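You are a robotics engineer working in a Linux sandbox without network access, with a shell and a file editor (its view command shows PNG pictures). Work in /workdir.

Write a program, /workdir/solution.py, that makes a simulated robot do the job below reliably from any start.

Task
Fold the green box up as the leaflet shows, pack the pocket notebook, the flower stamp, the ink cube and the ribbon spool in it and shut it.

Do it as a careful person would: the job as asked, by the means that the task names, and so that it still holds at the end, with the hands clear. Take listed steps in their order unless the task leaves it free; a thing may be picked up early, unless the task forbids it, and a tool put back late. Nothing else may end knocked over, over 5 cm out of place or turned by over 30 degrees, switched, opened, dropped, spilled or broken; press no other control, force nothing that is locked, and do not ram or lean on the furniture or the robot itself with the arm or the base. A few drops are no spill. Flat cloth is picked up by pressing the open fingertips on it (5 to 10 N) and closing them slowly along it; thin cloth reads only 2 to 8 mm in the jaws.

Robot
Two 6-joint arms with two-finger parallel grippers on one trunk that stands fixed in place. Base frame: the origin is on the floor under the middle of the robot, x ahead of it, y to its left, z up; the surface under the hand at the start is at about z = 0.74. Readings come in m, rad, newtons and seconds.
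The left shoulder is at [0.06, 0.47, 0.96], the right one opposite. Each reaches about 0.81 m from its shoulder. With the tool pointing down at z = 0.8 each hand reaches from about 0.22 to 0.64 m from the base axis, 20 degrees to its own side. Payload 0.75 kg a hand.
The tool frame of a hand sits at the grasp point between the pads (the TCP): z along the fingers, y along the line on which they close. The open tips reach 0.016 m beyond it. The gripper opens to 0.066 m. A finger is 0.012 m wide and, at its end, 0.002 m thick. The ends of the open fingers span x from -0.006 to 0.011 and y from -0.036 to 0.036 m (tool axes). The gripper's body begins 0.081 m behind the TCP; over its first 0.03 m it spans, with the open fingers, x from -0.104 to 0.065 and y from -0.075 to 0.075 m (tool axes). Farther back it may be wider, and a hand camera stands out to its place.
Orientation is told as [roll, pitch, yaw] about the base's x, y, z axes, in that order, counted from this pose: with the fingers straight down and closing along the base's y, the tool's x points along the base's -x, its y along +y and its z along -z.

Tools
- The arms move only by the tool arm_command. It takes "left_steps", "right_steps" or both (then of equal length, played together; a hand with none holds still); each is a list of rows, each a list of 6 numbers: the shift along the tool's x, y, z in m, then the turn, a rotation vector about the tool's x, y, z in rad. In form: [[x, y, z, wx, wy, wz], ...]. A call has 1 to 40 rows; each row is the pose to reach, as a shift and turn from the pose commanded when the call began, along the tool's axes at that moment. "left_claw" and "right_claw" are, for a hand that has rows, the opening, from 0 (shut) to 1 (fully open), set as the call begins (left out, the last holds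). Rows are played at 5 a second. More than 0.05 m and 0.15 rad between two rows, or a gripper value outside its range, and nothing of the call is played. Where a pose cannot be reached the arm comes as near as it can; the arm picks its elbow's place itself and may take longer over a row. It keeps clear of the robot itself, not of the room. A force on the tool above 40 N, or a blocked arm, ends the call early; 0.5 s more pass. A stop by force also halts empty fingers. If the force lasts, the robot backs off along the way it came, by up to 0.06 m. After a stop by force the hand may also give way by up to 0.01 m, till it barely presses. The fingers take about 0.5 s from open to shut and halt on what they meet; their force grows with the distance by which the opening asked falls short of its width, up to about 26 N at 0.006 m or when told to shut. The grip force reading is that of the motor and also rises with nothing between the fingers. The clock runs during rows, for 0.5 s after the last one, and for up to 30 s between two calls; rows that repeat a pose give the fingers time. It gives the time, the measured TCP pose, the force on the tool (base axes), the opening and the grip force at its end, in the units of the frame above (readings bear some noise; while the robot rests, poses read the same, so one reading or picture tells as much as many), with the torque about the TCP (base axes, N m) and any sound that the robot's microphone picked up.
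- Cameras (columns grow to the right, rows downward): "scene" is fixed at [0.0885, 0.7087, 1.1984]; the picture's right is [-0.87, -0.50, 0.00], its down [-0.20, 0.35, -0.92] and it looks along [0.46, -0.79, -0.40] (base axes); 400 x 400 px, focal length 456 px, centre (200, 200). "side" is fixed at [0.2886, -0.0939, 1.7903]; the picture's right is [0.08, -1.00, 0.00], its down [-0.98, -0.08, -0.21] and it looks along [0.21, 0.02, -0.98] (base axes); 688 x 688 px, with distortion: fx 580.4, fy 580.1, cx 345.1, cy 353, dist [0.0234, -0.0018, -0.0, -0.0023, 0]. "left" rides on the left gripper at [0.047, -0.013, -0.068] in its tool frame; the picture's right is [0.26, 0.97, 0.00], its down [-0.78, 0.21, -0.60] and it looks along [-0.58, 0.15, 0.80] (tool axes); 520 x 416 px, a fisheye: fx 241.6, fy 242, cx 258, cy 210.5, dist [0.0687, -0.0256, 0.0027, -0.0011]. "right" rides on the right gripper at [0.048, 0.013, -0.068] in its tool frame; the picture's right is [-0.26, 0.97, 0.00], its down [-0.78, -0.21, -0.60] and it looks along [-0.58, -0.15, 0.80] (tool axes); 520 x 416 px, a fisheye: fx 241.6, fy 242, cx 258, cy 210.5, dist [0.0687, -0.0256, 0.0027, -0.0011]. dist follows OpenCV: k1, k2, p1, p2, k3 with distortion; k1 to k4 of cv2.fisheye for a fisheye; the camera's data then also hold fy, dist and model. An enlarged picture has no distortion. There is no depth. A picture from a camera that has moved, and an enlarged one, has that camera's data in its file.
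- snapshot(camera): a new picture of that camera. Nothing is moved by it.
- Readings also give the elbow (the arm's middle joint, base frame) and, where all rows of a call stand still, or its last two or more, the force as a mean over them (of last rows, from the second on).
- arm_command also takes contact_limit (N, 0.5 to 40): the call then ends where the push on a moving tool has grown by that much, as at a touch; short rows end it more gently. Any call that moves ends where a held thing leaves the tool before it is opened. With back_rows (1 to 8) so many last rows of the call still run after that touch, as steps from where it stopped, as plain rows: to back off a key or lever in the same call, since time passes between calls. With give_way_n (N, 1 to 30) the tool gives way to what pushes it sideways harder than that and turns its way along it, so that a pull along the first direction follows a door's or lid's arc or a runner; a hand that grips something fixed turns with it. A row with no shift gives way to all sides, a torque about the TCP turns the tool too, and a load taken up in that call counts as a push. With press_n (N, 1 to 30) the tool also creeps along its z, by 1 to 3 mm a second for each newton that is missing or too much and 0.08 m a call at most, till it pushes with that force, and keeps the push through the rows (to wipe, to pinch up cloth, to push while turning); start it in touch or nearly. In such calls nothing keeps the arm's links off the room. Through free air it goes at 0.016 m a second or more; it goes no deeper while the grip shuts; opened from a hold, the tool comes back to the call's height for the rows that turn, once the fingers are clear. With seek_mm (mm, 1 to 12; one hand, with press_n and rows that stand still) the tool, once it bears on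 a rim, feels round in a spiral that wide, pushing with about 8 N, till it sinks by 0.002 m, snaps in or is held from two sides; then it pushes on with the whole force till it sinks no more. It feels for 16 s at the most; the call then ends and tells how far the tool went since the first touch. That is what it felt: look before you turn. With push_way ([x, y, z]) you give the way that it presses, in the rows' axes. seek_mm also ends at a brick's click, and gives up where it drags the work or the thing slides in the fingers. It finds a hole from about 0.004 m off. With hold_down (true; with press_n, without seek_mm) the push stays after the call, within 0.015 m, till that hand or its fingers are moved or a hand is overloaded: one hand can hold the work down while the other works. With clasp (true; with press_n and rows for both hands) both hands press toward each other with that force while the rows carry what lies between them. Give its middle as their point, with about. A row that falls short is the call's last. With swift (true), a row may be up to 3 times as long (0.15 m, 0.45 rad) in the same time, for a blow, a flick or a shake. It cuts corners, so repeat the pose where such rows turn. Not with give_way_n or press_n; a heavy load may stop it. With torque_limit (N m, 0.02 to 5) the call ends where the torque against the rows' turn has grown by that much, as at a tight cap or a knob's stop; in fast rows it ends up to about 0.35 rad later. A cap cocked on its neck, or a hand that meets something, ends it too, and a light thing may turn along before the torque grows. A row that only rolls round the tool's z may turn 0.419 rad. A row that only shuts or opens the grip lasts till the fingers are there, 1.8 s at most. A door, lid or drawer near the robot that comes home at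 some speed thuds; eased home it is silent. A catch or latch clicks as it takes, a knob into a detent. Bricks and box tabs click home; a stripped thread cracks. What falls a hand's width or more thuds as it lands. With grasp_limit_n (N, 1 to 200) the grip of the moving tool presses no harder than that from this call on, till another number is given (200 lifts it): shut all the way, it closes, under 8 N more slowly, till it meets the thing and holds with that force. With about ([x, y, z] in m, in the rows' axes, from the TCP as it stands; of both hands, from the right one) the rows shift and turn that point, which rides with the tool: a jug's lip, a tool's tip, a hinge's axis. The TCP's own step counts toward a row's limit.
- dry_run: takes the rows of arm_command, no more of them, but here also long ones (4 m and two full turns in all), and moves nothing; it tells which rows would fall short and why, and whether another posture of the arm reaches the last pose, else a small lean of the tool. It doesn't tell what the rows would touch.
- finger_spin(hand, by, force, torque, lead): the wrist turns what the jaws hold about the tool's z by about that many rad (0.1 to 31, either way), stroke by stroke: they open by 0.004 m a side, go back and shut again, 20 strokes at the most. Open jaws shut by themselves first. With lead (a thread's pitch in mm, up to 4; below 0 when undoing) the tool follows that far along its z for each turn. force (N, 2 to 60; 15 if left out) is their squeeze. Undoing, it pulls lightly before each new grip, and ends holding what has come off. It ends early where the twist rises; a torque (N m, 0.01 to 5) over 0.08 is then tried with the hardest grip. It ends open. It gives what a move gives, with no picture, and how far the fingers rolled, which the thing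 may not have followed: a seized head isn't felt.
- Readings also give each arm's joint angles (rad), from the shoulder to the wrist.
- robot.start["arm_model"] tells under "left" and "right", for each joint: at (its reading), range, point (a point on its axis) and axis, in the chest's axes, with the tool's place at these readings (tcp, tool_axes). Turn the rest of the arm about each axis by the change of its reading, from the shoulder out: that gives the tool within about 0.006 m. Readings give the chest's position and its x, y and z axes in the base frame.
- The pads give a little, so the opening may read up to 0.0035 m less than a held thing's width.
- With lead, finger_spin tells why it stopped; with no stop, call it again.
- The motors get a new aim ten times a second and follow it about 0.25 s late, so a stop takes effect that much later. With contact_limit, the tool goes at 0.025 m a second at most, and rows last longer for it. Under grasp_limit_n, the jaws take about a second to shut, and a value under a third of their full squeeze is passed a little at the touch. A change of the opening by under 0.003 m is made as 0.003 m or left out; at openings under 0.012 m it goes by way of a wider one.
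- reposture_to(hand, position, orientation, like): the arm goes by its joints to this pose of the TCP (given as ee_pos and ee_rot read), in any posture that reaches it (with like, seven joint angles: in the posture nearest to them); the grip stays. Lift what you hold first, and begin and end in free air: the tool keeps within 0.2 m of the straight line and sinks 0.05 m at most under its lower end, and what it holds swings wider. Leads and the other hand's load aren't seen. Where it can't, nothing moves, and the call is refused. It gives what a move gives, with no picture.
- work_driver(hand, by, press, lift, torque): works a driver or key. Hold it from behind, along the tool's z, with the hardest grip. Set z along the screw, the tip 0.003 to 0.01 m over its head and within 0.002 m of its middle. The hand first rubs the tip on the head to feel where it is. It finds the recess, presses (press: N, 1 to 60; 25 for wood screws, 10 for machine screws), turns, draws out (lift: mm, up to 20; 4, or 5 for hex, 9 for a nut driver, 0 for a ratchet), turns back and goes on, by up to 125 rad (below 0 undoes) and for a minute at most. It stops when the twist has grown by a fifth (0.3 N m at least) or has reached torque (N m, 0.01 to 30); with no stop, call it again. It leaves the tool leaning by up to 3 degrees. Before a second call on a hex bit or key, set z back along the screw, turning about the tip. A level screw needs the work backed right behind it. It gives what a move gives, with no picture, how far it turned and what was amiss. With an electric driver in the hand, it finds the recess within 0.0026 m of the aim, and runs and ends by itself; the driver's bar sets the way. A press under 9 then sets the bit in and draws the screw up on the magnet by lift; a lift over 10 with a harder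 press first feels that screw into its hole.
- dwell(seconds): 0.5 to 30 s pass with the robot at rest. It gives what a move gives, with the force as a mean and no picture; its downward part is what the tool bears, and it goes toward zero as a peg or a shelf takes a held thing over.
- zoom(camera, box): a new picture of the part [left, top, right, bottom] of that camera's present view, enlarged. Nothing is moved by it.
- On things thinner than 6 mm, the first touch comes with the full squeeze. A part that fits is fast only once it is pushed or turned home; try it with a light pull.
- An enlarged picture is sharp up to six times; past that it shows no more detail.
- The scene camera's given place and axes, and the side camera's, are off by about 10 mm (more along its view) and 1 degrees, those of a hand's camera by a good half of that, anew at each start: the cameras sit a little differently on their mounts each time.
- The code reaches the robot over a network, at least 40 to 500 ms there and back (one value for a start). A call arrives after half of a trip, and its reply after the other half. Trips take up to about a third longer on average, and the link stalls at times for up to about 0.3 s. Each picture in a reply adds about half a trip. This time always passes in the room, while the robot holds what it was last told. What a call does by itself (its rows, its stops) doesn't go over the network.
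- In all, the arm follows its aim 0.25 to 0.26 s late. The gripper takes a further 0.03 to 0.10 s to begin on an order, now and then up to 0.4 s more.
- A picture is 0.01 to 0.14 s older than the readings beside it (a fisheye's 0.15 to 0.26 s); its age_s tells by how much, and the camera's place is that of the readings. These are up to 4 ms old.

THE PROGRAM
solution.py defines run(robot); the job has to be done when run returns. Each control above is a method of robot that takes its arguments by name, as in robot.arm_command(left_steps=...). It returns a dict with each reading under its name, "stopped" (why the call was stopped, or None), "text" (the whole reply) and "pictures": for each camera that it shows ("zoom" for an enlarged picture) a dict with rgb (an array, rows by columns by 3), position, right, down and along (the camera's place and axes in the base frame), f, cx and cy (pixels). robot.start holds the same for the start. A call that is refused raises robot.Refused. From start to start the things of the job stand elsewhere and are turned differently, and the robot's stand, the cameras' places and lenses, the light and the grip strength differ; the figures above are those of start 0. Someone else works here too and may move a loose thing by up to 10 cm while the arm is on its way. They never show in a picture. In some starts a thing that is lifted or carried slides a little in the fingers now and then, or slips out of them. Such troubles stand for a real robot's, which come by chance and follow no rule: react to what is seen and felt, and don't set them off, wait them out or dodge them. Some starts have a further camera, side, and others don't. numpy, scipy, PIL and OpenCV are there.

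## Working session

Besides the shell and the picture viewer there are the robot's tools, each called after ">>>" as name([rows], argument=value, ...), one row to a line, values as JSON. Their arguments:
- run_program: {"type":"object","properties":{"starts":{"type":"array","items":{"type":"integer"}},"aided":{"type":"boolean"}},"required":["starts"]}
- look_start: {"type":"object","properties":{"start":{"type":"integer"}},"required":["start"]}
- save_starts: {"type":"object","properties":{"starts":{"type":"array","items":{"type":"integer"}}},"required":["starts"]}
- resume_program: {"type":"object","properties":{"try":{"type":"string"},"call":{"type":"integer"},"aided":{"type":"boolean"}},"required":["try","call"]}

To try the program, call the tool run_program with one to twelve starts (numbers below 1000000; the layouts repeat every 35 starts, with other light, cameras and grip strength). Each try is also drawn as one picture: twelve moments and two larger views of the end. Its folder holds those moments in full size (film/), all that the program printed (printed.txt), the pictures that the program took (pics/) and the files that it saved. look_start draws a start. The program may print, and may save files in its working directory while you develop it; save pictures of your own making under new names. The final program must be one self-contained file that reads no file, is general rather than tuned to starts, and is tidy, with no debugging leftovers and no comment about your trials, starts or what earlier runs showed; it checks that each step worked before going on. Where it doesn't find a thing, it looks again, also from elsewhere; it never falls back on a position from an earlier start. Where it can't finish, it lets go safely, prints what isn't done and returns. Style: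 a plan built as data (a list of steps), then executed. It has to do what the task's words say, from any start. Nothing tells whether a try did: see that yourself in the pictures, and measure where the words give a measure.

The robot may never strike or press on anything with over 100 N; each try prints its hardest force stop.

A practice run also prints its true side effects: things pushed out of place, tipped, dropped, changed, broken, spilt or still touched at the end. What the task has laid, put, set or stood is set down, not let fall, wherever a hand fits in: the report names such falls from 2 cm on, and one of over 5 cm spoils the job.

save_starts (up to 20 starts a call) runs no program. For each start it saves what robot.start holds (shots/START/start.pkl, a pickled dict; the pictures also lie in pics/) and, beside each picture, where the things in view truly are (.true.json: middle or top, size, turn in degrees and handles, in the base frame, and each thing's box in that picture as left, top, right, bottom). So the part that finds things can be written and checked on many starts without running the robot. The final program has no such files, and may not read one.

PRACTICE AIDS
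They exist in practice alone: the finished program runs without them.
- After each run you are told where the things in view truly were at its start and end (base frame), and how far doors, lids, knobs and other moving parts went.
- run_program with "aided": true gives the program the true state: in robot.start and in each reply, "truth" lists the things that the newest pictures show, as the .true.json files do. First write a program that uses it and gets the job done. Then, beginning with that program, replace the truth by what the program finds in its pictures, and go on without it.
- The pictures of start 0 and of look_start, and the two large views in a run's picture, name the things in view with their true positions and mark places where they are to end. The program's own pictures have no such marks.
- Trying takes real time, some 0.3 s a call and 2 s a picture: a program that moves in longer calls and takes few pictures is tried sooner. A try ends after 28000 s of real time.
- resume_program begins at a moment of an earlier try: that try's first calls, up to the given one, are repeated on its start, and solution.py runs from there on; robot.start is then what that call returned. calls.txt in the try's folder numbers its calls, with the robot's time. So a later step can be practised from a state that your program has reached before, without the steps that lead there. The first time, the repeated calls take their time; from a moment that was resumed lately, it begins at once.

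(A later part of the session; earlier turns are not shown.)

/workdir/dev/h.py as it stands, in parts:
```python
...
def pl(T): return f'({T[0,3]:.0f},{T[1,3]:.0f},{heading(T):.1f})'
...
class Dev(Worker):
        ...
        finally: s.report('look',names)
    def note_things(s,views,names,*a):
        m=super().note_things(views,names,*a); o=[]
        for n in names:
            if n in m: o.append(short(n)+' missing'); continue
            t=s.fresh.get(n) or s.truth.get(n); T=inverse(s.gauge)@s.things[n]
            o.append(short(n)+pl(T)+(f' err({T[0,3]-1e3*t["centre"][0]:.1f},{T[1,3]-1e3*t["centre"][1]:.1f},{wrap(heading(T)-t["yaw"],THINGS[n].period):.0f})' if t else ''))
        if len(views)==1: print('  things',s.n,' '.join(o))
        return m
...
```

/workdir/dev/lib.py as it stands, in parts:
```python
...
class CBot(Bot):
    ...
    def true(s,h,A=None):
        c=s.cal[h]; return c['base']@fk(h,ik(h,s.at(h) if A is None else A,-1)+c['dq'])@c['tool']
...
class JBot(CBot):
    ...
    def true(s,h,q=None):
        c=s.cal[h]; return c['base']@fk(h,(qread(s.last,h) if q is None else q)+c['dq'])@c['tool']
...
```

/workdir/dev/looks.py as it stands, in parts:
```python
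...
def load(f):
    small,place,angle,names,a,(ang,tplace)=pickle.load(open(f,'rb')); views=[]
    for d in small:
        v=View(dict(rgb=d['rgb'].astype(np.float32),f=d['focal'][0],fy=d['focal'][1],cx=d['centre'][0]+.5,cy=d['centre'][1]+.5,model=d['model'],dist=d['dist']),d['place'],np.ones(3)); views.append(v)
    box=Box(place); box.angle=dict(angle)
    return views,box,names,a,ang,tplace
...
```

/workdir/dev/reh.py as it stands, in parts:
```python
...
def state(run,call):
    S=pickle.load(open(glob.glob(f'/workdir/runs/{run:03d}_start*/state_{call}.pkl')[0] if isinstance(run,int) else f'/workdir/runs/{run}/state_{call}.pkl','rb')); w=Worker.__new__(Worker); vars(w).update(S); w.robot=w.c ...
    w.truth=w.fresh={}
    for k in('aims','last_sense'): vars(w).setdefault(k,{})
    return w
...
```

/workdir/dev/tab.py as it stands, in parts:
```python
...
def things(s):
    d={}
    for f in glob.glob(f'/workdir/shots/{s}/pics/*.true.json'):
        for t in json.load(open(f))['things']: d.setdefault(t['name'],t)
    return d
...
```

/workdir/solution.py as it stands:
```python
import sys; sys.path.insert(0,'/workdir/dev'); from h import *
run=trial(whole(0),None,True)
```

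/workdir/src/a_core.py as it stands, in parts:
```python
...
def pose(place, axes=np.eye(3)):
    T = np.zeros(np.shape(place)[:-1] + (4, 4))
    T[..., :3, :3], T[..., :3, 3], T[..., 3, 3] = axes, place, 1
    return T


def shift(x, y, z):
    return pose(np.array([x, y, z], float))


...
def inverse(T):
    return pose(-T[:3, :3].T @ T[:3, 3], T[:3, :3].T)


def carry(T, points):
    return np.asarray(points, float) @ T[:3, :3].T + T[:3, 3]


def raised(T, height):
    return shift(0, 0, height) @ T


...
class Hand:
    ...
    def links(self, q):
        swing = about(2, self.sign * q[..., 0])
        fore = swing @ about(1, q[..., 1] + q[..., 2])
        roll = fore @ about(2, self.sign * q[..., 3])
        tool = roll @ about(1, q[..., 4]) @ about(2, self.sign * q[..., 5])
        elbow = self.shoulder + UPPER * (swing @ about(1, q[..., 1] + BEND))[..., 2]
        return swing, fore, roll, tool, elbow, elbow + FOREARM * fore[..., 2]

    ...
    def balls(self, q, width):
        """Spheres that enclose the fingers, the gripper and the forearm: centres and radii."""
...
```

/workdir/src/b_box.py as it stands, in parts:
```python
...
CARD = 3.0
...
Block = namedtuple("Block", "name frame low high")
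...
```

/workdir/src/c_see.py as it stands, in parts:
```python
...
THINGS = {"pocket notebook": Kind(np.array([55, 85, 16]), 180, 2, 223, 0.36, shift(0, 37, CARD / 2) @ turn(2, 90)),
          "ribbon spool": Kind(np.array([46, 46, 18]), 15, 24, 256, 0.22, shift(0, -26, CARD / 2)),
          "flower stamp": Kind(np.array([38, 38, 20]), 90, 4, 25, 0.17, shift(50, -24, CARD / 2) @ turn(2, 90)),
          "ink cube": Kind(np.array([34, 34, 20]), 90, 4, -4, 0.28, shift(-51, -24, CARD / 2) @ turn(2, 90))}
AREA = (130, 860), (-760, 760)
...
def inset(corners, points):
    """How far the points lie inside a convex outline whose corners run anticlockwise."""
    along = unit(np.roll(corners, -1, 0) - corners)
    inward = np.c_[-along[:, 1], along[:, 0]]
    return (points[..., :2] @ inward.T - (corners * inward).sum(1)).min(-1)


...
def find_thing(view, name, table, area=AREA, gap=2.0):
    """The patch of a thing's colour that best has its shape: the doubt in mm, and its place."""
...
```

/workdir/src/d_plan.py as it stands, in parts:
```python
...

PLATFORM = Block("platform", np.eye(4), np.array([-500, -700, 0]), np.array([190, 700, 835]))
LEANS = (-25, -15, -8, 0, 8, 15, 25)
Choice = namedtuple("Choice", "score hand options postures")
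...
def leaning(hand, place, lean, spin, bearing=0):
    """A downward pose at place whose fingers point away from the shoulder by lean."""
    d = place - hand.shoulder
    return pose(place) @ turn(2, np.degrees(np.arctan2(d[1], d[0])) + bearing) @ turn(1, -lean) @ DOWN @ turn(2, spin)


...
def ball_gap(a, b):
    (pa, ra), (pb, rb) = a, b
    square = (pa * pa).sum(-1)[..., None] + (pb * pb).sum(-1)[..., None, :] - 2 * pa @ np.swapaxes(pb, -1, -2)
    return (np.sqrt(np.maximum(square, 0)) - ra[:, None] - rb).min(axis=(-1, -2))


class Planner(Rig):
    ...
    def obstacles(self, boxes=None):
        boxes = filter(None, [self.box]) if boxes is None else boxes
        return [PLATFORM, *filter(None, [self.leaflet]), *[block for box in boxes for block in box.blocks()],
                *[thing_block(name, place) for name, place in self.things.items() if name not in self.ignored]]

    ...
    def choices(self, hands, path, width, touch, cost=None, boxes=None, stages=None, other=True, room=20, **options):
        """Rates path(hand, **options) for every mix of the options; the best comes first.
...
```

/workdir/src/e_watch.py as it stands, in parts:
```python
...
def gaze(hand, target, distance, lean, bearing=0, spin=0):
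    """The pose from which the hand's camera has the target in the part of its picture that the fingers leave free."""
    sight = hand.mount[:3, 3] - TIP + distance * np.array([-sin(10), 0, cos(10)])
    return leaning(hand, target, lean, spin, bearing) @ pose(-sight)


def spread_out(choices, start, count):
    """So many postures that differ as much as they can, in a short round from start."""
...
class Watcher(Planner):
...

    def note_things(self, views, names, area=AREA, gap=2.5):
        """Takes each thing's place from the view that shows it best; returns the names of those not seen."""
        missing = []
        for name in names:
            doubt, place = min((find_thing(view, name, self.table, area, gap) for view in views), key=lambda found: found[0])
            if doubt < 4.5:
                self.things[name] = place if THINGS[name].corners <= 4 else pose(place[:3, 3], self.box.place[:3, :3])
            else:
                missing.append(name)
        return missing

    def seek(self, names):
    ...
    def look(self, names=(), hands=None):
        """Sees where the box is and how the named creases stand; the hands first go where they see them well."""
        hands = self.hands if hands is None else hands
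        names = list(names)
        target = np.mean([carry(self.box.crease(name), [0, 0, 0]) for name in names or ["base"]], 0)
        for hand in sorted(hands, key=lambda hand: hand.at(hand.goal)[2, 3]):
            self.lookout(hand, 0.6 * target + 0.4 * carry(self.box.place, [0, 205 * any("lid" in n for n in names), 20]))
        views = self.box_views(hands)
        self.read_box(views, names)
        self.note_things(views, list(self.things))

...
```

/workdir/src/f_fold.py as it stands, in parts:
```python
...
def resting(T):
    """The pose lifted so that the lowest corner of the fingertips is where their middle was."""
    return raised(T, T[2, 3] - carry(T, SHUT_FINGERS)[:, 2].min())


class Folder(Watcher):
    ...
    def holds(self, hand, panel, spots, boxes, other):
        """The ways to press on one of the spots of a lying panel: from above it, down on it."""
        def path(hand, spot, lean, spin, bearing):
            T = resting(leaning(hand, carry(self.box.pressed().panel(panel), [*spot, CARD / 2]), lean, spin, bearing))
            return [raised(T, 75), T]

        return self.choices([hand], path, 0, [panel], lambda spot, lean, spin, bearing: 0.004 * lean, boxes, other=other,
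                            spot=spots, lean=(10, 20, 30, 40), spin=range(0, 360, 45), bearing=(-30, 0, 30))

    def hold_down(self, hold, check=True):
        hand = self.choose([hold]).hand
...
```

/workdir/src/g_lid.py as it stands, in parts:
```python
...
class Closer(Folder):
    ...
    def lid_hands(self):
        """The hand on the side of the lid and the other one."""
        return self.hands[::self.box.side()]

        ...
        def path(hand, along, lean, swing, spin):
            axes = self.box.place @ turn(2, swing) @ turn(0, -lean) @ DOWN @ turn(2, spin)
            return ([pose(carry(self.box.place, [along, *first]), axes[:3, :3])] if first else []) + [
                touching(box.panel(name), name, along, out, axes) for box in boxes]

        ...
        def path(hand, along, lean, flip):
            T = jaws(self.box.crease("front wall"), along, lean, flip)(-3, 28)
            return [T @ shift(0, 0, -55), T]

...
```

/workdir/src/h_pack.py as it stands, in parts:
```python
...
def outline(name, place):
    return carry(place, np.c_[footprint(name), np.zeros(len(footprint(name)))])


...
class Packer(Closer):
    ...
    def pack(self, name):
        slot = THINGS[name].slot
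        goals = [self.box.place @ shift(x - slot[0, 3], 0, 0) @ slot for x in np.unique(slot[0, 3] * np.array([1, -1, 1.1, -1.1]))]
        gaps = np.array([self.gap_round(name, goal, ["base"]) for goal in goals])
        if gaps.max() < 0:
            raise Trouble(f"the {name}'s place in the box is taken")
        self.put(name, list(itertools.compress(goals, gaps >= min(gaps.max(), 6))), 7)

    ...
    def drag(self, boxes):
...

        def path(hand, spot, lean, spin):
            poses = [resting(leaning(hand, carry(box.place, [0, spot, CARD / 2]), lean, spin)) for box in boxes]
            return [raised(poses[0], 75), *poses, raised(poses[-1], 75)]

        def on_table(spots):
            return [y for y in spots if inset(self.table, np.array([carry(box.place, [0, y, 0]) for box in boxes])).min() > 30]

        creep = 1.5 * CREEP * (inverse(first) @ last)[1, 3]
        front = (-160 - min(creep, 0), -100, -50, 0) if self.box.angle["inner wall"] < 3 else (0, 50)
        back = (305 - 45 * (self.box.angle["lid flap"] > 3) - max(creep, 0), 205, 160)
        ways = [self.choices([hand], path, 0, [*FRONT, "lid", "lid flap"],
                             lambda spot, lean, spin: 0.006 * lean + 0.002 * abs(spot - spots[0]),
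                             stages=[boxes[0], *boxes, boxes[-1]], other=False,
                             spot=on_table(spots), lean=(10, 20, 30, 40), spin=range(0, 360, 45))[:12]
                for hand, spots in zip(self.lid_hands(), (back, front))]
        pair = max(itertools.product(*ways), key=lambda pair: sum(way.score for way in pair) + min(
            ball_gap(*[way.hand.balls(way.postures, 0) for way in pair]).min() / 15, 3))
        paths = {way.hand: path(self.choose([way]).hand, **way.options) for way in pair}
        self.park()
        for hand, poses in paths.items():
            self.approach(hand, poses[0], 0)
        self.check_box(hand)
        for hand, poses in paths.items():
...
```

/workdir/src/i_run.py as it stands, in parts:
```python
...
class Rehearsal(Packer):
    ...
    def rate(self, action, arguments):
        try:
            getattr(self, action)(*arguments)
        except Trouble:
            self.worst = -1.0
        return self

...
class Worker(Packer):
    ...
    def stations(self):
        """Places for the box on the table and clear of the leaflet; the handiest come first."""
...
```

```bash
cd /workdir; cat dev/reh.py; cat dev/show.py; ls runs/111_start32 | tr '\n' ' '; cat > /tmp/a.py <<'E'
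import sys; sys.path.insert(0,'/workdir/dev'); from h import *
S=pickle.load(open('runs/111_start32/state_1327.pkl','rb'))
b=S['box']; print(pl(b.place))
for n,T in S['things'].items(): print(n,pl(T),pl(inverse(b.place)@T), inset(INSIDE, outline(n, inverse(b.place)@T)).min())
E
python3 /tmp/a.py
```

```text
import sys; sys.path.insert(0,'/workdir/dev')
from h import *
import h as H
def state(run,call):
    S=pickle.load(open(glob.glob(f'/workdir/runs/{run:03d}_start*/state_{call}.pkl')[0] if isinstance(run,int) else f'/workdir/runs/{run}/state_{call}.pkl','rb')); w=Worker.__new__(Worker); vars(w).update(S); w.robot=w.cameras=None
    w.truth=w.fresh={}
    for k in('aims','last_sense'): vars(w).setdefault(k,{})
    return w
def base_state():
    w=state(78,78)
    for hand in w.hands: hand.offsets*=0; hand.base=np.eye(4)
    return w
class Loud(Rehearsal):
    def choose(s,c): s.log.append(fmt(c[0])); return super().choose(c)
    def rate(s,a,args):
        s.log=[]
        try: getattr(s,a)(*args)
        except Trouble as t: s.worst=-1.; s.log.append(str(t))
        return s
if __name__=='__main__':
    w=state(sys.argv[1] if '_' in sys.argv[1] else int(sys.argv[1]),int(sys.argv[2]))
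    for st in PLAN[int(sys.argv[3]):int(sys.argv[4]) if len(sys.argv)>4 else None]:
        t=time.time(); r=Loud(w).rate(st.action,st.arguments); print(f'{PLAN.index(st)} {st.title}: {r.worst:.2f} {time.time()-t:.1f}s',r.log)
        w.box,w.things=r.box,r.things
from looks import *
def draw(views,boxes,out,w=500):
    ims=[]
    for v in views:
        im=np.ascontiguousarray(np.clip(v.rgb,0,255).astype(np.uint8)[...,::-1])
        for b,c in zip(boxes,[(0,0,255),(0,255,255),(255,0,0)]):
            for n in PANELS:
                P=carry(b.panel(n),OUTLINE[n]); P=np.concatenate([np.linspace(a,c_,8) for a,c_ in sides(P)])
                cv2.polylines(im,[np.clip(v.project(P),-3000,3000).round().astype(np.int32)],True,c,1)
        ims.append(cv2.resize(im,(w,int(w*.8))))
    while len(ims)%2: ims.append(0*ims[0])
    cv2.imwrite(out,np.vstack([np.hstack(ims[i:i+2]) for i in range(0,len(ims),2)]))
if __name__=='__main__':
    views,box,names,a,ang,tplace=load(sys.argv[1]); w=Watcher.__new__(Watcher); w.box=box.folded({})
    if len(sys.argv)>2:
        try: w.read_box(views,names,*a)
        except Trouble: pass
    draw(views,[w.box],'/workdir/dev/m.png')
calls.txt cams.pkl film film.png log.txt look_1020.pkl look_1038.pkl look_1071.pkl look_1101.pkl look_1122.pkl look_1149.pkl look_1178.pkl look_1199.pkl look_1224.pkl look_1256.pkl look_1283.pkl look_1299.pkl look_131.pkl look_1317.pkl look_165.pkl look_197.pkl look_219.pkl look_233.pkl look_251.pkl look_287.pkl look_309.pkl look_329.pkl look_348.pkl look_384.pkl look_420.pkl look_455.pkl look_491.pkl look_525.pkl look_545.pkl look_582.pkl look_611.pkl look_634.pkl look_644.pkl look_680.pkl look_702.pkl look_764.pkl look_792.pkl look_821.pkl look_843.pkl look_861.pkl look_896.pkl look_919.pkl look_942.pkl look_961.pkl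 look_996.pkl pics printed.txt solution.py state_0.pkl state_1038.pkl state_1071.pkl state_1101.pkl state_1149.pkl state_1178.pkl state_1327.pkl state_165.pkl state_251.pkl state_287.pkl state_348.pkl state_384.pkl state_455.pkl state_491.pkl state_525.pkl state_582.pkl state_644.pkl state_680.pkl state_764.pkl state_792.pkl state_80.pkl state_821.pkl state_861.pkl state_896.pkl state_961.pkl state_996.pkl trace.txt (358,38,12.0)
ink cube (487,-504,75.0) (14,-557,63.0) -515.9654425894795
pocket notebook (348,75,103.5) (-2,38,91.5) 8.013200650227773
ribbon spool (362,11,12.0) (-2,-27,-0.0) 13.985195645554477
flower stamp (307,1,-166.5) (-58,-26,-178.5) -0.14121462875148438
```

```bash
cd /workdir; sed -n 28,40p runs/111_start24/calls.txt | cut -c1-260; cat dev/ev.py; python3 dev/ev.py 111_start24 33 4 3; grep -l "robot's body" runs/*/log.txt runs/*/printed.txt | tr '\n' ' '
```

```text
28 67.3 s snapshot
29 72.1 s arm_command
30 73.5 s dwell
31 73.8 s snapshot
32 82.8 s arm_command
33 84.1 s arm_command
34 85.5 s arm_command
35 86.9 s arm_command
36 88.2 s reposture_to
37 93.9 s arm_command
38 95.0 s reposture_to
39 96.1 s reposture_to
40 97.1 s reposture_to
import sys,re,glob
# dev/ev.py RUN_start CALL [before after]
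d='/workdir/runs/'+sys.argv[1]; n=int(sys.argv[2]); a,b=(list(map(int,sys.argv[3:]))+[6,2][len(sys.argv)-3:])
for l in open(d+'/trace.txt'):
    if n-a<=int(l.split()[0])<=n+b: print(re.sub(r' g\d+','',l.strip())[:170])
29 72s travel:144<visit:71 | l* [166 153 175] m[0 -3 -3] F[-2 -3 1] w66
30 74s visit:72<survey:155 | l [165 154 175] m[-1 -2 -2] F[0 -1 2] w66
32 83s travel:144<visit:71 | l* [83 -137 190] m[-2 8 13] F[1 3 4] w66
33 84s travel:144<visit:71 | l* [84 -143 180] m[-1 2 3] F[1 2 4] w66
34 86s let_go:163<perform:175 | l* [84 -143 180] m[0 0 0] F[1 2 3] w66
35 87s let_go:163<perform:175 | l* [89 -157 196] m[-7 12 -20] F[-2 3 -5] w66
runs/106_start32/log.txt runs/106_start5/log.txt runs/111_start24/log.txt 
```

View /workdir/runs/111_start24/film.png

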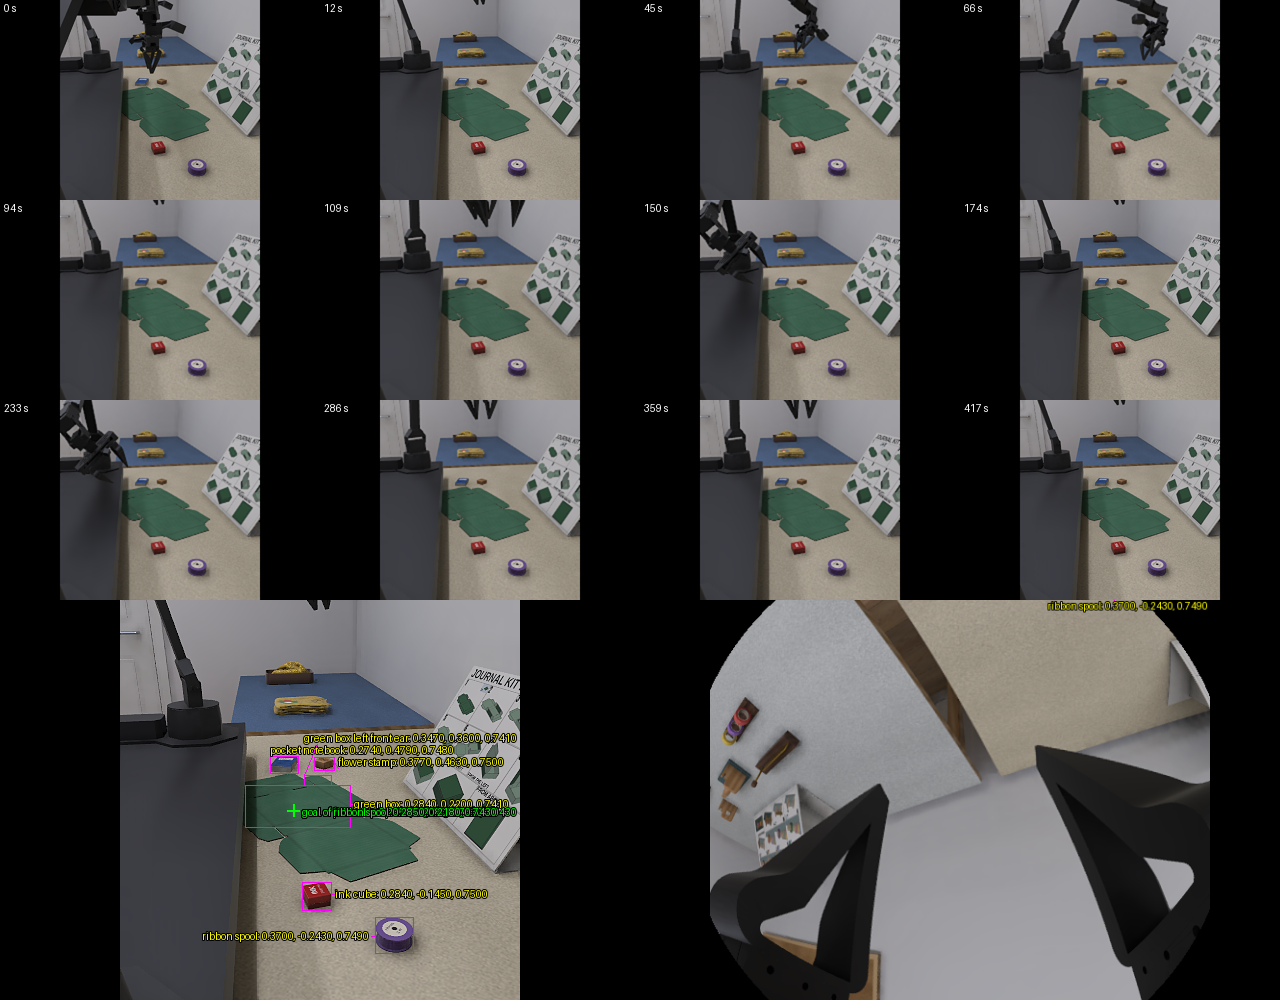

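```bash
cd /workdir; grep -h "robot's body" runs/106_start32/log.txt runs/106_start5/log.txt | cut -c1-200; cat > /tmp/a.py <<'E'
import sys; sys.path.insert(0,'/workdir/dev'); from reh import *
w=state('111_start24',171); print(pl(w.box.place))
def path(hand, along, far, lean, bearing, spin):
    target = carry(w.box.place, [0, along, 0])
    return [gaze(hand, np.maximum(target, [300, -1e3, 0]), far, lean, bearing, spin)]
for hand in w.hands:
    ways = w.choices([hand], path, OPEN, None, room=70, along=(0, 130), far=(250, 330), lean=(0, 20, 40), bearing=(-75, 0, 75), spin=range(0, 360, 45))
    for q in spread_out([way for way in ways if way.score > 0.8] or ways[:20], hand.goal, 9):
        c,r=hand.balls(q,66); c,r=c[:-6],r[:-6]
        *_,elbow,wrist=hand.links(q)
        ped=hand.shoulder+np.array([[0,0,z] for z in (-100,-50,0)]); up=hand.shoulder+(elbow-hand.shoulder)*np.linspace(0,.8,8)[:,None]
        print(hand.name,np.round(q,2).tolist(),hand.at(q)[:3,3],wrist,round(ball_gap((c,r),(ped,np.zeros(3)))),round(ball_gap((c,r),(up,np.zeros(8)))))
E
python3 /tmp/a.py
```

```text
  TEXT 634 left hand out of reach, approached as far as the arm can: row 5 (row 5: the arm would meet the robot's body; short by 0.004 m and 0.0 rad)
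  TEXT 635 left hand out of reach, approached as far as the arm can: row 1 (row 1: the arm would meet the robot's body; short by 0.005 m and 0.017 rad)
  TEXT 636 left hand out of reach, approached as far as the arm can: row 1 (row 1: the arm would meet the robot's body; short by 0.006 m and 0.017 rad)
  TEXT 637 left hand out of reach, approached as far as the arm can: row 1 (row 1: the arm would meet the robot's body; short by 0.008 m and 0.017 rad)
  TEXT 638 left hand out of reach, approached as far as the arm can: row 1 (row 1: the arm would meet the robot's body; short by 0.005 m and 0.0 rad)
  TEXT 639 left hand out of reach, approached as far as the arm can: row 1 (row 1: the arm would meet the robot's body; short by 0.003 m and 0.0 rad)
  TEXT 640 left hand out of reach, approached as far as the arm can: row 2 (row 2: the arm would meet the robot's body; short by 0.005 m and 0.0 rad)
  TEXT 698 left hand out of reach, approached as far as the arm can: row 2 (row 2: the arm would meet the robot's body; short by 0.006 m and 0.017 rad)
  TEXT 699 left hand out of reach, approached as far as the arm can: row 1 (row 1: the arm would meet the robot's body; short by 0.005 m and 0.0 rad)
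  TEXT 700 left hand out of reach, approached as far as the arm can: row 3 (row 3: the arm would meet the robot's body; short by 0.005 m and 0.0 rad)
  TEXT 701 left hand out of reach, approached as far as the arm can: row 2 (row 2: the arm would meet the robot's body; short by 0.005 m and 0.0 rad)
  TEXT 613 left hand out of reach, approached as far as the arm can: row 2 (row 2: the arm would meet the robot's body; short by 0.008 m and 0.017 rad)
  TEXT 614 left hand out of reach, approached as far as the arm can: row 1 (row 1: the arm would meet the robot's body; short by 0.005 m and 0.0 rad)
  TEXT 615 left hand out of reach, approached as far as the arm can: row 3 (row 3: the arm would meet the robot's body; short by 0.004 m and 0.0 rad)
  TEXT 616 left hand out of reach, approached as far as the arm can: row 3 (row 3: the arm would meet the robot's body; short by 0.003 m and 0.0 rad)
(298,222,-160.1)
left [-0.02, 0.18, 1.92, 0.55, 1.5, 0.02] [359.2 365.8 930.3] [ 431.6  478.2 1093.1] 283 229
left [0.81, 0.09, 1.94, -0.02, 1.13, -1.33] [314.2 219.6 906.1] [ 306.1  212.6 1120.4] 277 243
left [0.43, -1.12, 2.87, 0.34, 0.77, -1.37] [205.6 352.7 925.5] [ 107.   448.4 1090.6] 55 55
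left [0.32, 0.57, 1.29, 0.63, 1.58, -2.82] [458.  212.2 925.5] [ 535.2  313.4 1091.3] 391 231
left [1.58, 0.58, 1.31, -0.66, 1.57, -2.66] [195.4  19.1 919.2] [  55.8  -29.9 1082.4] 367 230
left [1.21, -1.18, 2.91, -0.37, 0.8, 2.12] [170.3 329.  919.2] [  74.6  431.  1082.6] 42 42
left [0.93, -0.53, 2.36, -0.07, 0.98, 2.48] [228.  263.5 971.5] [ 172.7  318.1 1171.6] 164 161
left [0.34, 0.53, 1.33, 0.63, 1.57, 2.69] [446.6 204.1 936.7] [ 524.1  307.7 1100.9] 364 227
left [1.6, 0.55, 1.38, -0.65, 1.55, 2.87] [183.   30.3 913.2] [  45.8  -18.5 1077.9] 373 228
right [1.07, 0.61, 1.2, 0.05, 1.0, -0.03] [330.3  46.4 895.9] [ 305.2  -19.7 1101.3] 480 294
right [1.19, 0.36, 1.66, 0.09, 0.43, -0.07] [258.3  62.8 919.7] [ 219.4  -67.6 1088.8] 408 270
right [1.2, 0.62, 1.4, 0.08, 0.43, -0.06] [278.4 120.7 868.3] [ 240.    -9.8 1037.4] 457 285
right [1.09, 0.39, 1.33, 0.04, 1.08, 0.78] [299.5  10.9 963.2] [ 275.9  -56.9 1168.2] 438 288
right [1.13, 0.43, 1.26, 0.03, 1.11, 2.39] [290.   32.5 968.7] [ 264.5  -39.3 1172.1] 435 292
right [1.26, 0.37, 1.64, -0.01, 0.45, 2.43] [232.6  80.  926.4] [ 194.6  -55.1 1091.6] 413 272
right [1.11, 0.11, 1.98, 0.03, 0.37, -2.34] [278.3 -27.2 938. ] [ 218.4 -153.9 1103.1] 339 251
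right [1.23, 0.4, 1.55, 0.03, 0.51, -2.34] [252.3  87.9 938. ] [ 209.8  -45.8 1103.3] 430 277
right [1.1, 0.49, 1.14, 0.04, 1.17, -2.34] [311.9  40.7 974.9] [ 282.2  -29.2 1178.3] 455 297
```

```bash
cd /workdir; cat dev/ed.py; cat > /tmp/a.py <<'E'
import sys; sys.path.insert(0,'/workdir/dev'); from reh import *
w=state('111_start12',237); print(pl(w.box.place), w.table.tolist(), pl(w.leaflet.frame))
goal=next(w.stations()); print(pl(goal))
class L(Loud):
    def choices(s,hands,*a,**k):
        try: r=super().choices(hands,*a,**k); print('ok',[h.name for h in hands],fmt(r[0])); return r
        except Trouble: print('fail',[h.name for h in hands],{x:y for x,y in k.items() if x!='stages'}); raise
r=L(w).rate('slide',[goal]); print(r.log)
E
python3 /tmp/a.py
```

```text
def sub(f,a,b,n=1):
    f='/workdir/src/'+f+('' if f.endswith('.py') else '.py')
    s=open(f).read(); assert s.count(a)>=1,(f,a); open(f,'w').write(s.replace(a,b) if n==0 else s.replace(a,b,n))
(328,12,26.6) [[855.0, 650.0], [185.0, 675.0], [170.0, 675.0], [165.0, 665.0], [150.0, -675.0], [150.0, -755.0], [155.0, -760.0], [855.0, -760.0]] (530,-60,0.0)
(360,-80,0.0)
fail ['left', 'right'] {'other': False, 'room': 12, 'wall': [], 'along': (-30, 0, 30), 'lean': (-30, -15, 0, 15, 30), 'flip': (0, 1)}
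fail ['left'] {'other': False, 'spot': [np.int64(305), 205, 160], 'lean': (10, 20, 30, 40), 'spin': range(0, 360, 45)}
['no posture reaches the work']
```

View /workdir/runs/111_start12/film.png

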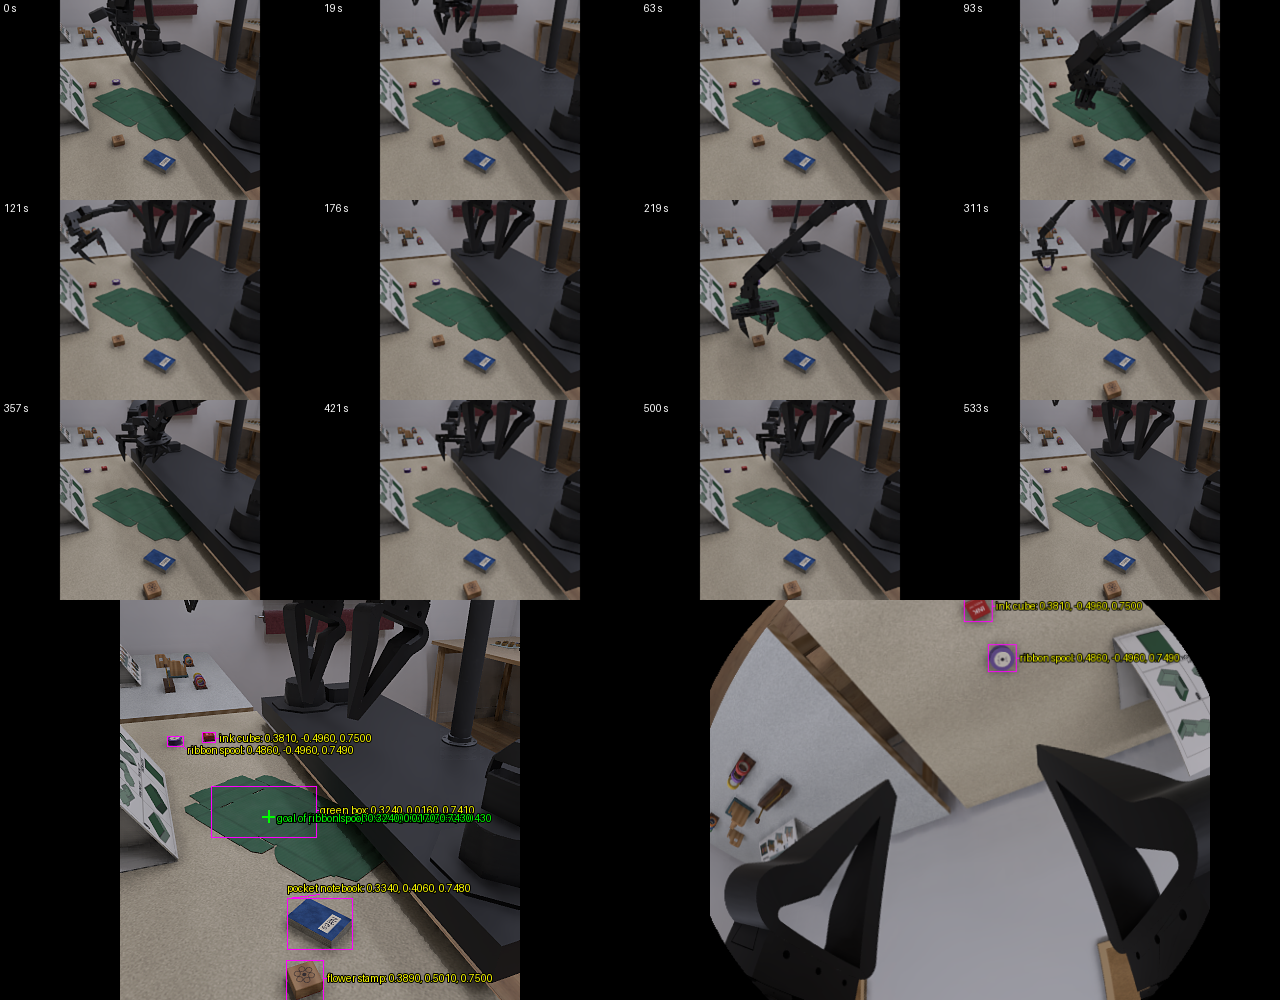

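```bash
cd /workdir; ls -lt dev | head -30; ls shots | tr '\n' ' '; ls shots/0 shots/0/pics 2>/dev/null; nproc; cat dev/build.sh; cat dev/sum.py
```

```text
total 2388
drwxr-xr-x 2 agent agent    4096 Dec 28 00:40 __pycache__
-rw-r--r-- 1 agent agent    8082 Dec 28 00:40 h.py
-rw-r--r-- 1 agent agent     195 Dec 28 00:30 ed.py
-rw-r--r-- 1 agent agent     281 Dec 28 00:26 ev.py
-rw-r--r-- 1 agent agent    1356 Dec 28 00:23 lock.py
-rw-r--r-- 1 agent agent       1 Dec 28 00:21 ctr
-rw-r--r-- 1 agent agent    1268 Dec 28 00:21 t7.py
-rw-r--r-- 1 agent agent     861 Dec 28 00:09 lk.py
-rw-r--r-- 1 agent agent  535485 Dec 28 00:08 m.png
-rw-r--r-- 1 agent agent     988 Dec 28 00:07 sw.py
-rw-r--r-- 1 agent agent     725 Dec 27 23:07 sum.py
-rw-r--r-- 1 agent agent     912 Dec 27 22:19 show.py
-rw-r--r-- 1 agent agent    1301 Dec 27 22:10 looks.py
-rw-r--r-- 1 agent agent    1161 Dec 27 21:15 reh.py
-rw-r--r-- 1 agent agent    2182 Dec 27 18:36 maps.py
-rwxr-xr-x 1 agent agent      69 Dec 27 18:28 build.sh
-rw-r--r-- 1 agent agent    1664 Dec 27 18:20 t6.py
-rw-r--r-- 1 agent agent    1170 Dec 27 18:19 t4.py
-rw-r--r-- 1 agent agent    1188 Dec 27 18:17 t5.py
-rw-r--r-- 1 agent agent    1490 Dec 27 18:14 t3.py
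-rw-r--r-- 1 agent agent     681 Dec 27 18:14 t2.py
-rw-r--r-- 1 agent agent     730 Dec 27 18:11 t1.py
-rw-r--r-- 1 agent agent    1956 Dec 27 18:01 v.py
-rw-r--r-- 1 agent agent    1254 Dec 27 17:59 col.py
-rw-r--r-- 1 agent agent 1713686 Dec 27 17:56 m2.png
-rw-r--r-- 1 agent agent    1490 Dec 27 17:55 cal0.pkl
-rw-r--r-- 1 agent agent    5927 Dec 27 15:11 exp2.py
-rw-r--r-- 1 agent agent   11027 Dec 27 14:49 exp.py
-rw-r--r-- 1 agent agent     451 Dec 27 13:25 tab2.py
0 1 10 11 12 13 14 15 16 17 18 19 2 20 21 22 23 24 25 26 27 28 29 3 30 31 32 33 34 4 5 6 7 8 9 shots/0:
pics
start.pkl

shots/0/pics:
000_left.json
000_left.png
000_left.true.json
000_right.json
000_right.png
000_right.true.json
000_scene.json
000_scene.png
000_scene.true.json
000_side.json
000_side.png
000_side.true.json
2
#!/bin/bash
cat /workdir/src/[a-z]_*.py > ${1:-/workdir/solution.py}
import sys,glob,re
for d in sorted(glob.glob(f'/workdir/runs/{int(sys.argv[1]):03d}_start*'),key=lambda d:int(d.split('start')[1])):
    L=open(d+'/log.txt').read().split('\n'); step=''; o=[]; last=''
    for l in L:
        if l.startswith('#'): step=l.split()[0]
        if l.startswith('While'): o.append(step+' '+l.split(': ',1)[1][:48])
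        if l.startswith(('GAVE','Trace','Runtime')) or 'Error' in l: o.append(l[:60])
        if l.startswith('  look'): last=l
    u=[]
    for x in o:
        if u and u[-1][0]==x: u[-1][1]+=1
        else: u.append([x,1])
    print(d.split('_')[-1],step,[l for l in L if l.startswith('end')][-1:],'|',' | '.join(x+(f' x{n}' if n>1 else '') for x,n in u)); print('   ',last[:170])
```

```bash
cd /workdir; cp -r src old/src7; cat dev/t6.py; echo; cat dev/t5.py; python3 - <<'E'
import json,glob
for f in sorted(glob.glob('shots/0/pics/*true.json'))[-1:]:
    for t in json.load(open(f)): print(str(t)[:200])
E
```

```text
from v import *
st,data=pickle.load(open('/workdir/runs/005_start0/cal.pkl','rb')); print(st.keys() if 0 else '',len(data))
ts={t['name']:t for t in st['truth']}; B=true_place(ts)
hands=[Hand(n,st) for n in ('left','right')]; white={n:table_colour(st['pictures'][n]) for n in ('left','right')}
blank=Box(shift(15,-10,0)@B@turn(2,2)); S=[]; V=[]; t=time.time()
sel=int(sys.argv[1])
for h,r in data[::sel]:
    if h not in white: continue
    hand=hands[h=='right']; p=r['pictures'][h]; q=hand.solve_as_read(camera_pose(p)@inverse(hand.given_mount)); v=View(p,hand.camera(q),white[h])
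    H,n=place_on_blank(v,blank,70,12); S.append((hand,q,inverse(blank.place)@v.place,whitening(H,(0.3,0.001)))); V.append(v); print(int(n),end=' ')
print(time.time()-t)
F=[see_fingers(h,[v for v,s in zip(V,S) if s[0] is h]) for h in hands]
m=fit_arms(hands,blank,S,F); print(m,time.time()-t); print(apart(B,blank.place)*[1,1,1,57,57,57])
cal=pickle.load(open('/workdir/dev/cal0.pkl','rb'))
def mm(T): T=T.copy(); T[:3,3]*=1000; return T
for h,f in zip(hands,F):
    print(np.degrees(h.offsets),apart(h.given_mount,h.mount)*[1,1,1,57,57,57],apart(f[0],h.mount)*[1,1,1,57,57,57])
    o=Hand(h.name,st); c=cal[h.name]; o.offsets=c['dq']; o.base=mm(c['base']); o.tip=mm(c['tool'])@pose(TIP); rng=np.random.default_rng(0); E=[]
    for i in range(300):
        T=shift(rng.uniform(350,500),rng.uniform(-150,150),760)@turn(2,rng.uniform(0,360))@turn(1,rng.uniform(0,50))@DOWN@turn(2,rng.uniform(0,360)); q=h.solve(T)
        if h.margin(q[None])>0.05: E.append((inverse(blank.place)@h.at(q)-inverse(raised(mm(cal['B']),-1.5))@o.at(q))[:3,3])
    print('vs old',np.mean(E,0),np.std(E,0))

from v import *
cache=pickle.load(open('/tmp/places.pkl','rb')); ims=[]; lab=[]
tab=np.array([(100,-900),(900,-900),(900,900),(100,900.)])
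for s,name in ((0,'ink cube'),(1,'ink cube'),(4,'flower stamp'),(7,'flower stamp'),(8,'pocket notebook')):
    st,ts=shot(s); T=ts[name]; C=np.array(T['centre'])*1e3; kind=THINGS[name]
    for c,P,w,n in cache[s]:
        v=View(st['pictures'][c],P,w); G=grid(C[0]+np.arange(-60,60,.5),C[1]+np.arange(-60,60,.5),740+kind.size[2])
        im=np.stack([v.sample(v.rgb[...,i],G) for i in (2,1,0)],-1).clip(0,255).astype(np.uint8).copy(); m=(v.sample(v.coloured(kind.hue,kind.saturation),G)>0.5).astype(np.uint8)
        cv2.drawContours(im,cv2.findContours(m,cv2.RETR_EXTERNAL,cv2.CHAIN_APPROX_NONE)[0],-1,(0,255,0))
        px=lambda P:np.int32(np.c_[(P[:,1]-C[1]+60)*2,(P[:,0]-C[0]+60)*2]); F=np.c_[footprint(name),np.zeros(4)]
        cv2.polylines(im,[px(carry(pose(C)@turn(2,T['yaw']),F))],True,(0,255,255)); e,Q=find_thing(v,name,tab,area=((C[0]-90,C[0]+90),(C[1]-90,C[1]+90)))
        if Q is not None: cv2.polylines(im,[px(carry(Q,F))],True,(255,0,0))
        ims.append(im); lab.append(f'{s} {c} {e:.1f} n{n:.0f}')
mont(ims,8,240,'m.png',lab)
time_s
things
```

```bash
cd /workdir; python3 - <<'E'
import sys; sys.path.insert(0,'dev'); from ed import sub
sub('d_plan','''PLATFORM = Block("platform", np.eye(4), np.array([-500, -700, 0]), np.array([190, 700, 835]))
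''','''TRUNK = [Block("platform", np.eye(4), np.array([-500, -700, 0]), np.array([190, 700, 835])),
         *[Block("shoulder", shift(60, y, 960), np.array([-60, -60, -125]), np.array([60, 60, 45])) for y in (-470, 470)]]
''')
sub('d_plan','return [PLATFORM, *filter','return [*TRUNK, *filter')
sub('e_watch','''    def note_things(self, views, names, area=AREA, gap=2.5):
        """Takes each thing's place from the view that shows it best; returns the names of those not seen."""
        missing = []
        for name in names:
            doubt, place = min((find_thing(view, name, self.table, area, gap) for view in views), key=lambda found: found[0])
            if doubt < 4.5:
                self.things[name] = place if THINGS[name].corners <= 4 else pose(place[:3, 3], self.box.place[:3, :3])
            else:
                missing.append(name)
        return missing
''','''    def note_things(self, views, names, area=AREA, gap=2.5, slack=0):
        """Takes each thing's place from its best view, if it has moved by more than slack; returns those not seen."""
        missing = []
        for name in names:
            doubt, place = min((find_thing(view, name, self.table, area, gap) for view in views), key=lambda found: found[0])
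            if doubt > 4.5:
                missing.append(name)
            elif name not in self.things or np.linalg.norm((place - self.things[name])[:2, 3]) > slack:
                self.things[name] = place if THINGS[name].corners <= 4 else pose(place[:3, 3], self.box.place[:3, :3])
        return missing
''')
sub('e_watch','self.note_things(views, list(self.things))','self.note_things(views, list(self.things), slack=9)')
sub('h_pack','''        goals = [self.box.place @ shift(x - slot[0, 3], 0, 0) @ slot for x in np.unique(slot[0, 3] * np.array([1, -1, 1.1, -1.1]))]
''','''        places = dict.fromkeys(slot[0, 3] * np.array([1, -1, 1.07, -1.07]))
        goals = [self.box.place @ shift(x - slot[0, 3], 0, 0) @ slot for x in places]
''')
sub('h_pack','''        def path(hand, spot, lean, spin):
            poses = [resting(leaning(hand, carry(box.place, [0, spot, CARD / 2]), lean, spin)) for box in boxes]
            return [raised(poses[0], 75), *poses, raised(poses[-1], 75)]

        def on_table(spots):
            return [y for y in spots if inset(self.table, np.array([carry(box.place, [0, y, 0]) for box in boxes])).min() > 30]
''','''        def path(hand, spot, lean, spin, bearing):
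            poses = [resting(leaning(hand, carry(box.place, [*spot, CARD / 2]), lean, spin, bearing)) for box in boxes]
            return [raised(poses[0], 75), *poses, raised(poses[-1], 75)]

        def on_table(ys):
            return [spot for spot in itertools.product((0, -35, 35), ys)
                    if inset(self.table, np.array([carry(box.place, [*spot, 0]) for box in boxes])).min() > 30]
''')
sub('h_pack','''                             lambda spot, lean, spin: 0.006 * lean + 0.002 * abs(spot - spots[0]),
                             stages=[boxes[0], *boxes, boxes[-1]], other=False,
                             spot=on_table(spots), lean=(10, 20, 30, 40), spin=range(0, 360, 45))[:12]
                for hand, spots in zip(self.lid_hands(), (back, front))]''','''                             lambda spot, lean, spin, bearing: 0.006 * lean + 0.002 * np.hypot(spot[0], spot[1] - ys[0]),
                             stages=[boxes[0], *boxes, boxes[-1]], other=False,
                             spot=on_table(ys), lean=(10, 25, 40), spin=range(0, 360, 45), bearing=(0, -50, 50))[:12]
                for hand, ys in zip(self.lid_hands(), (back, front))]''')
s=open('dev/h.py').read()
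s=s.replace("def note_things(s,views,names,*a):\n        m=super().note_things(views,names,*a)","def note_things(s,views,names,*a,**k):\n        m=super().note_things(views,names,*a,**k)")
open('dev/h.py','w').write(s)
E
python3 /tmp/a.py; cat dev/v.py | head -30; python3 - <<'E'
import json,glob
for t in json.load(open('/workdir/shots/12/pics/000_side.true.json'))['things']: print(str(t)[:230]) if 'pivot' not in t else 0
E
```

```text
(328,12,26.6) [[855.0, 650.0], [185.0, 675.0], [170.0, 675.0], [165.0, 665.0], [150.0, -675.0], [150.0, -755.0], [155.0, -760.0], [855.0, -760.0]] (530,-60,0.0)
(360,-80,0.0)
fail ['left', 'right'] {'other': False, 'room': 12, 'wall': [], 'along': (-30, 0, 30), 'lean': (-30, -15, 0, 15, 30), 'flip': (0, 1)}
ok ['left'] l 0.64 sp=(35, 160),le=10,sp=0,be=-50
ok ['right'] r 0.94 sp=(0, np.float64(-131.02119976041573)),le=10,sp=0,be=-50
['l 0.64 sp=(35, 160),le=10,sp=0,be=-50', 'r 0.94 sp=(0, np.float64(-131.02119976041573)),le=10,sp=0,be=-50']
import pickle,sys,os,time,json,glob
for _f in ('a_core.py','b_box.py','c_see.py'): exec(compile(open('/workdir/src/'+_f).read(),_f,'exec'))
sys.path.insert(0,'/workdir/dev')
from mont import mont
np.set_printoptions(precision=1,suppress=True,linewidth=200)
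def short(n): return n if n=='lid' else ''.join(w[0] for w in n.split())
def shot(s):
    st=pickle.load(open(f'/workdir/shots/{s}/start.pkl','rb')); ts={}
    for c in st['pictures']: ts.update({t['name']:t for t in json.load(open(f'/workdir/shots/{s}/pics/000_{c}.true.json'))['things']})
    return st,ts
def true_place(ts):
    A=[];W=[]; b=Box(np.eye(4))
    for n in PANELS:
        t=ts.get('green box '+n if n!='base' else 'green box')
        if t and 'ear' not in n and 'wing' not in n: A.append(b.crease(n)[:2,3]); W.append(t.get('pivot',t['centre'])[:2])
    A=np.array(A); W=np.array(W)*1e3; a=A-A.mean(0); w=W-W.mean(0); yaw=np.arctan2((a[:,0]*w[:,1]-a[:,1]*w[:,0]).sum(),(a*w).sum())
    return pose(np.r_[W.mean(0)-about(2,yaw)[:2,:2]@A.mean(0),741.4],about(2,yaw))
def load_pic(f):
    p=json.load(open(f[:-4]+'.json')); p={k:np.array(v) if isinstance(v,list) else v for k,v in p.items()}; p['rgb']=cv2.imread(f)[:,:,::-1].copy(); return p
def draw(view,box,step=0.7,k=1,extra=None):
    im=np.ascontiguousarray(np.clip(view.rgb*1.3,0,255).astype(np.uint8)[:,:,::-1]); im[view.known==0]//=2; im=cv2.resize(im,None,fx=k,fy=k,interpolation=cv2.INTER_CUBIC)
    def dots(P,c,r=1):
        for u,v in (view.project(P)+.5)*k-.5:
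            if abs(u)<5e3 and abs(v)<5e3: cv2.circle(im,(int(round(u)),int(round(v))),r,c,-1)
    if box is not None:
        P=np.concatenate([carry(box.panel(n),RIMS[n][0]) for n in PANELS]); d,_=cast(box,view.place[:3,3],P); dots(P[d>0.995],(255,0,255),0)
        e,_=box_edges(view,box,step); ok=np.abs(misses(e))<e.sigmas; dots(e.targets[ok],(0,255,255)); dots(e.targets[~ok],(0,0,255))
    if extra is not None: dots(extra,(255,128,0),2)
    return im
{'name': 'green box', 'centre': [0.324, 0.016, 0.741], 'size': [0.173, 0.163, 0.003], 'yaw': 27.0, 'tilt': 0, 'foot_top_z': [0.74, 0.743], 'box': [317, 271, 432, 394]}
{'name': 'pocket notebook', 'centre': [0.334, 0.406, 0.748], 'size': [0.055, 0.085, 0.016], 'yaw': 33.0, 'tilt': 0, 'foot_top_z': [0.74, 0.756], 'box': [212, 152, 267, 194]}
{'name': 'green box inside', 'top': [0.324, 0.017, 0.743], 'size': [0.146, 0.126], 'yaw': 27.0}
{'name': 'flower stamp', 'centre': [0.435, 0.269, 0.75], 'size': [0.038, 0.038, 0.02], 'yaw': 91.0, 'tilt': 0, 'foot_top_z': [0.74, 0.76], 'box': [316, 179, 345, 206]}
{'name': 'ink cube', 'centre': [0.474, -0.249, 0.75], 'size': [0.034, 0.034, 0.02], 'yaw': -18.0, 'tilt': 0, 'foot_top_z': [0.74, 0.76], 'box': [545, 373, 565, 396]}
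{'name': 'ribbon spool', 'centre': [0.349, -0.246, 0.749], 'size': [0.046, 0.046, 0.018], 'yaw': -158.0, 'tilt': 0, 'foot_top_z': [0.74, 0.758], 'box': [481, 420, 505, 449]}
```

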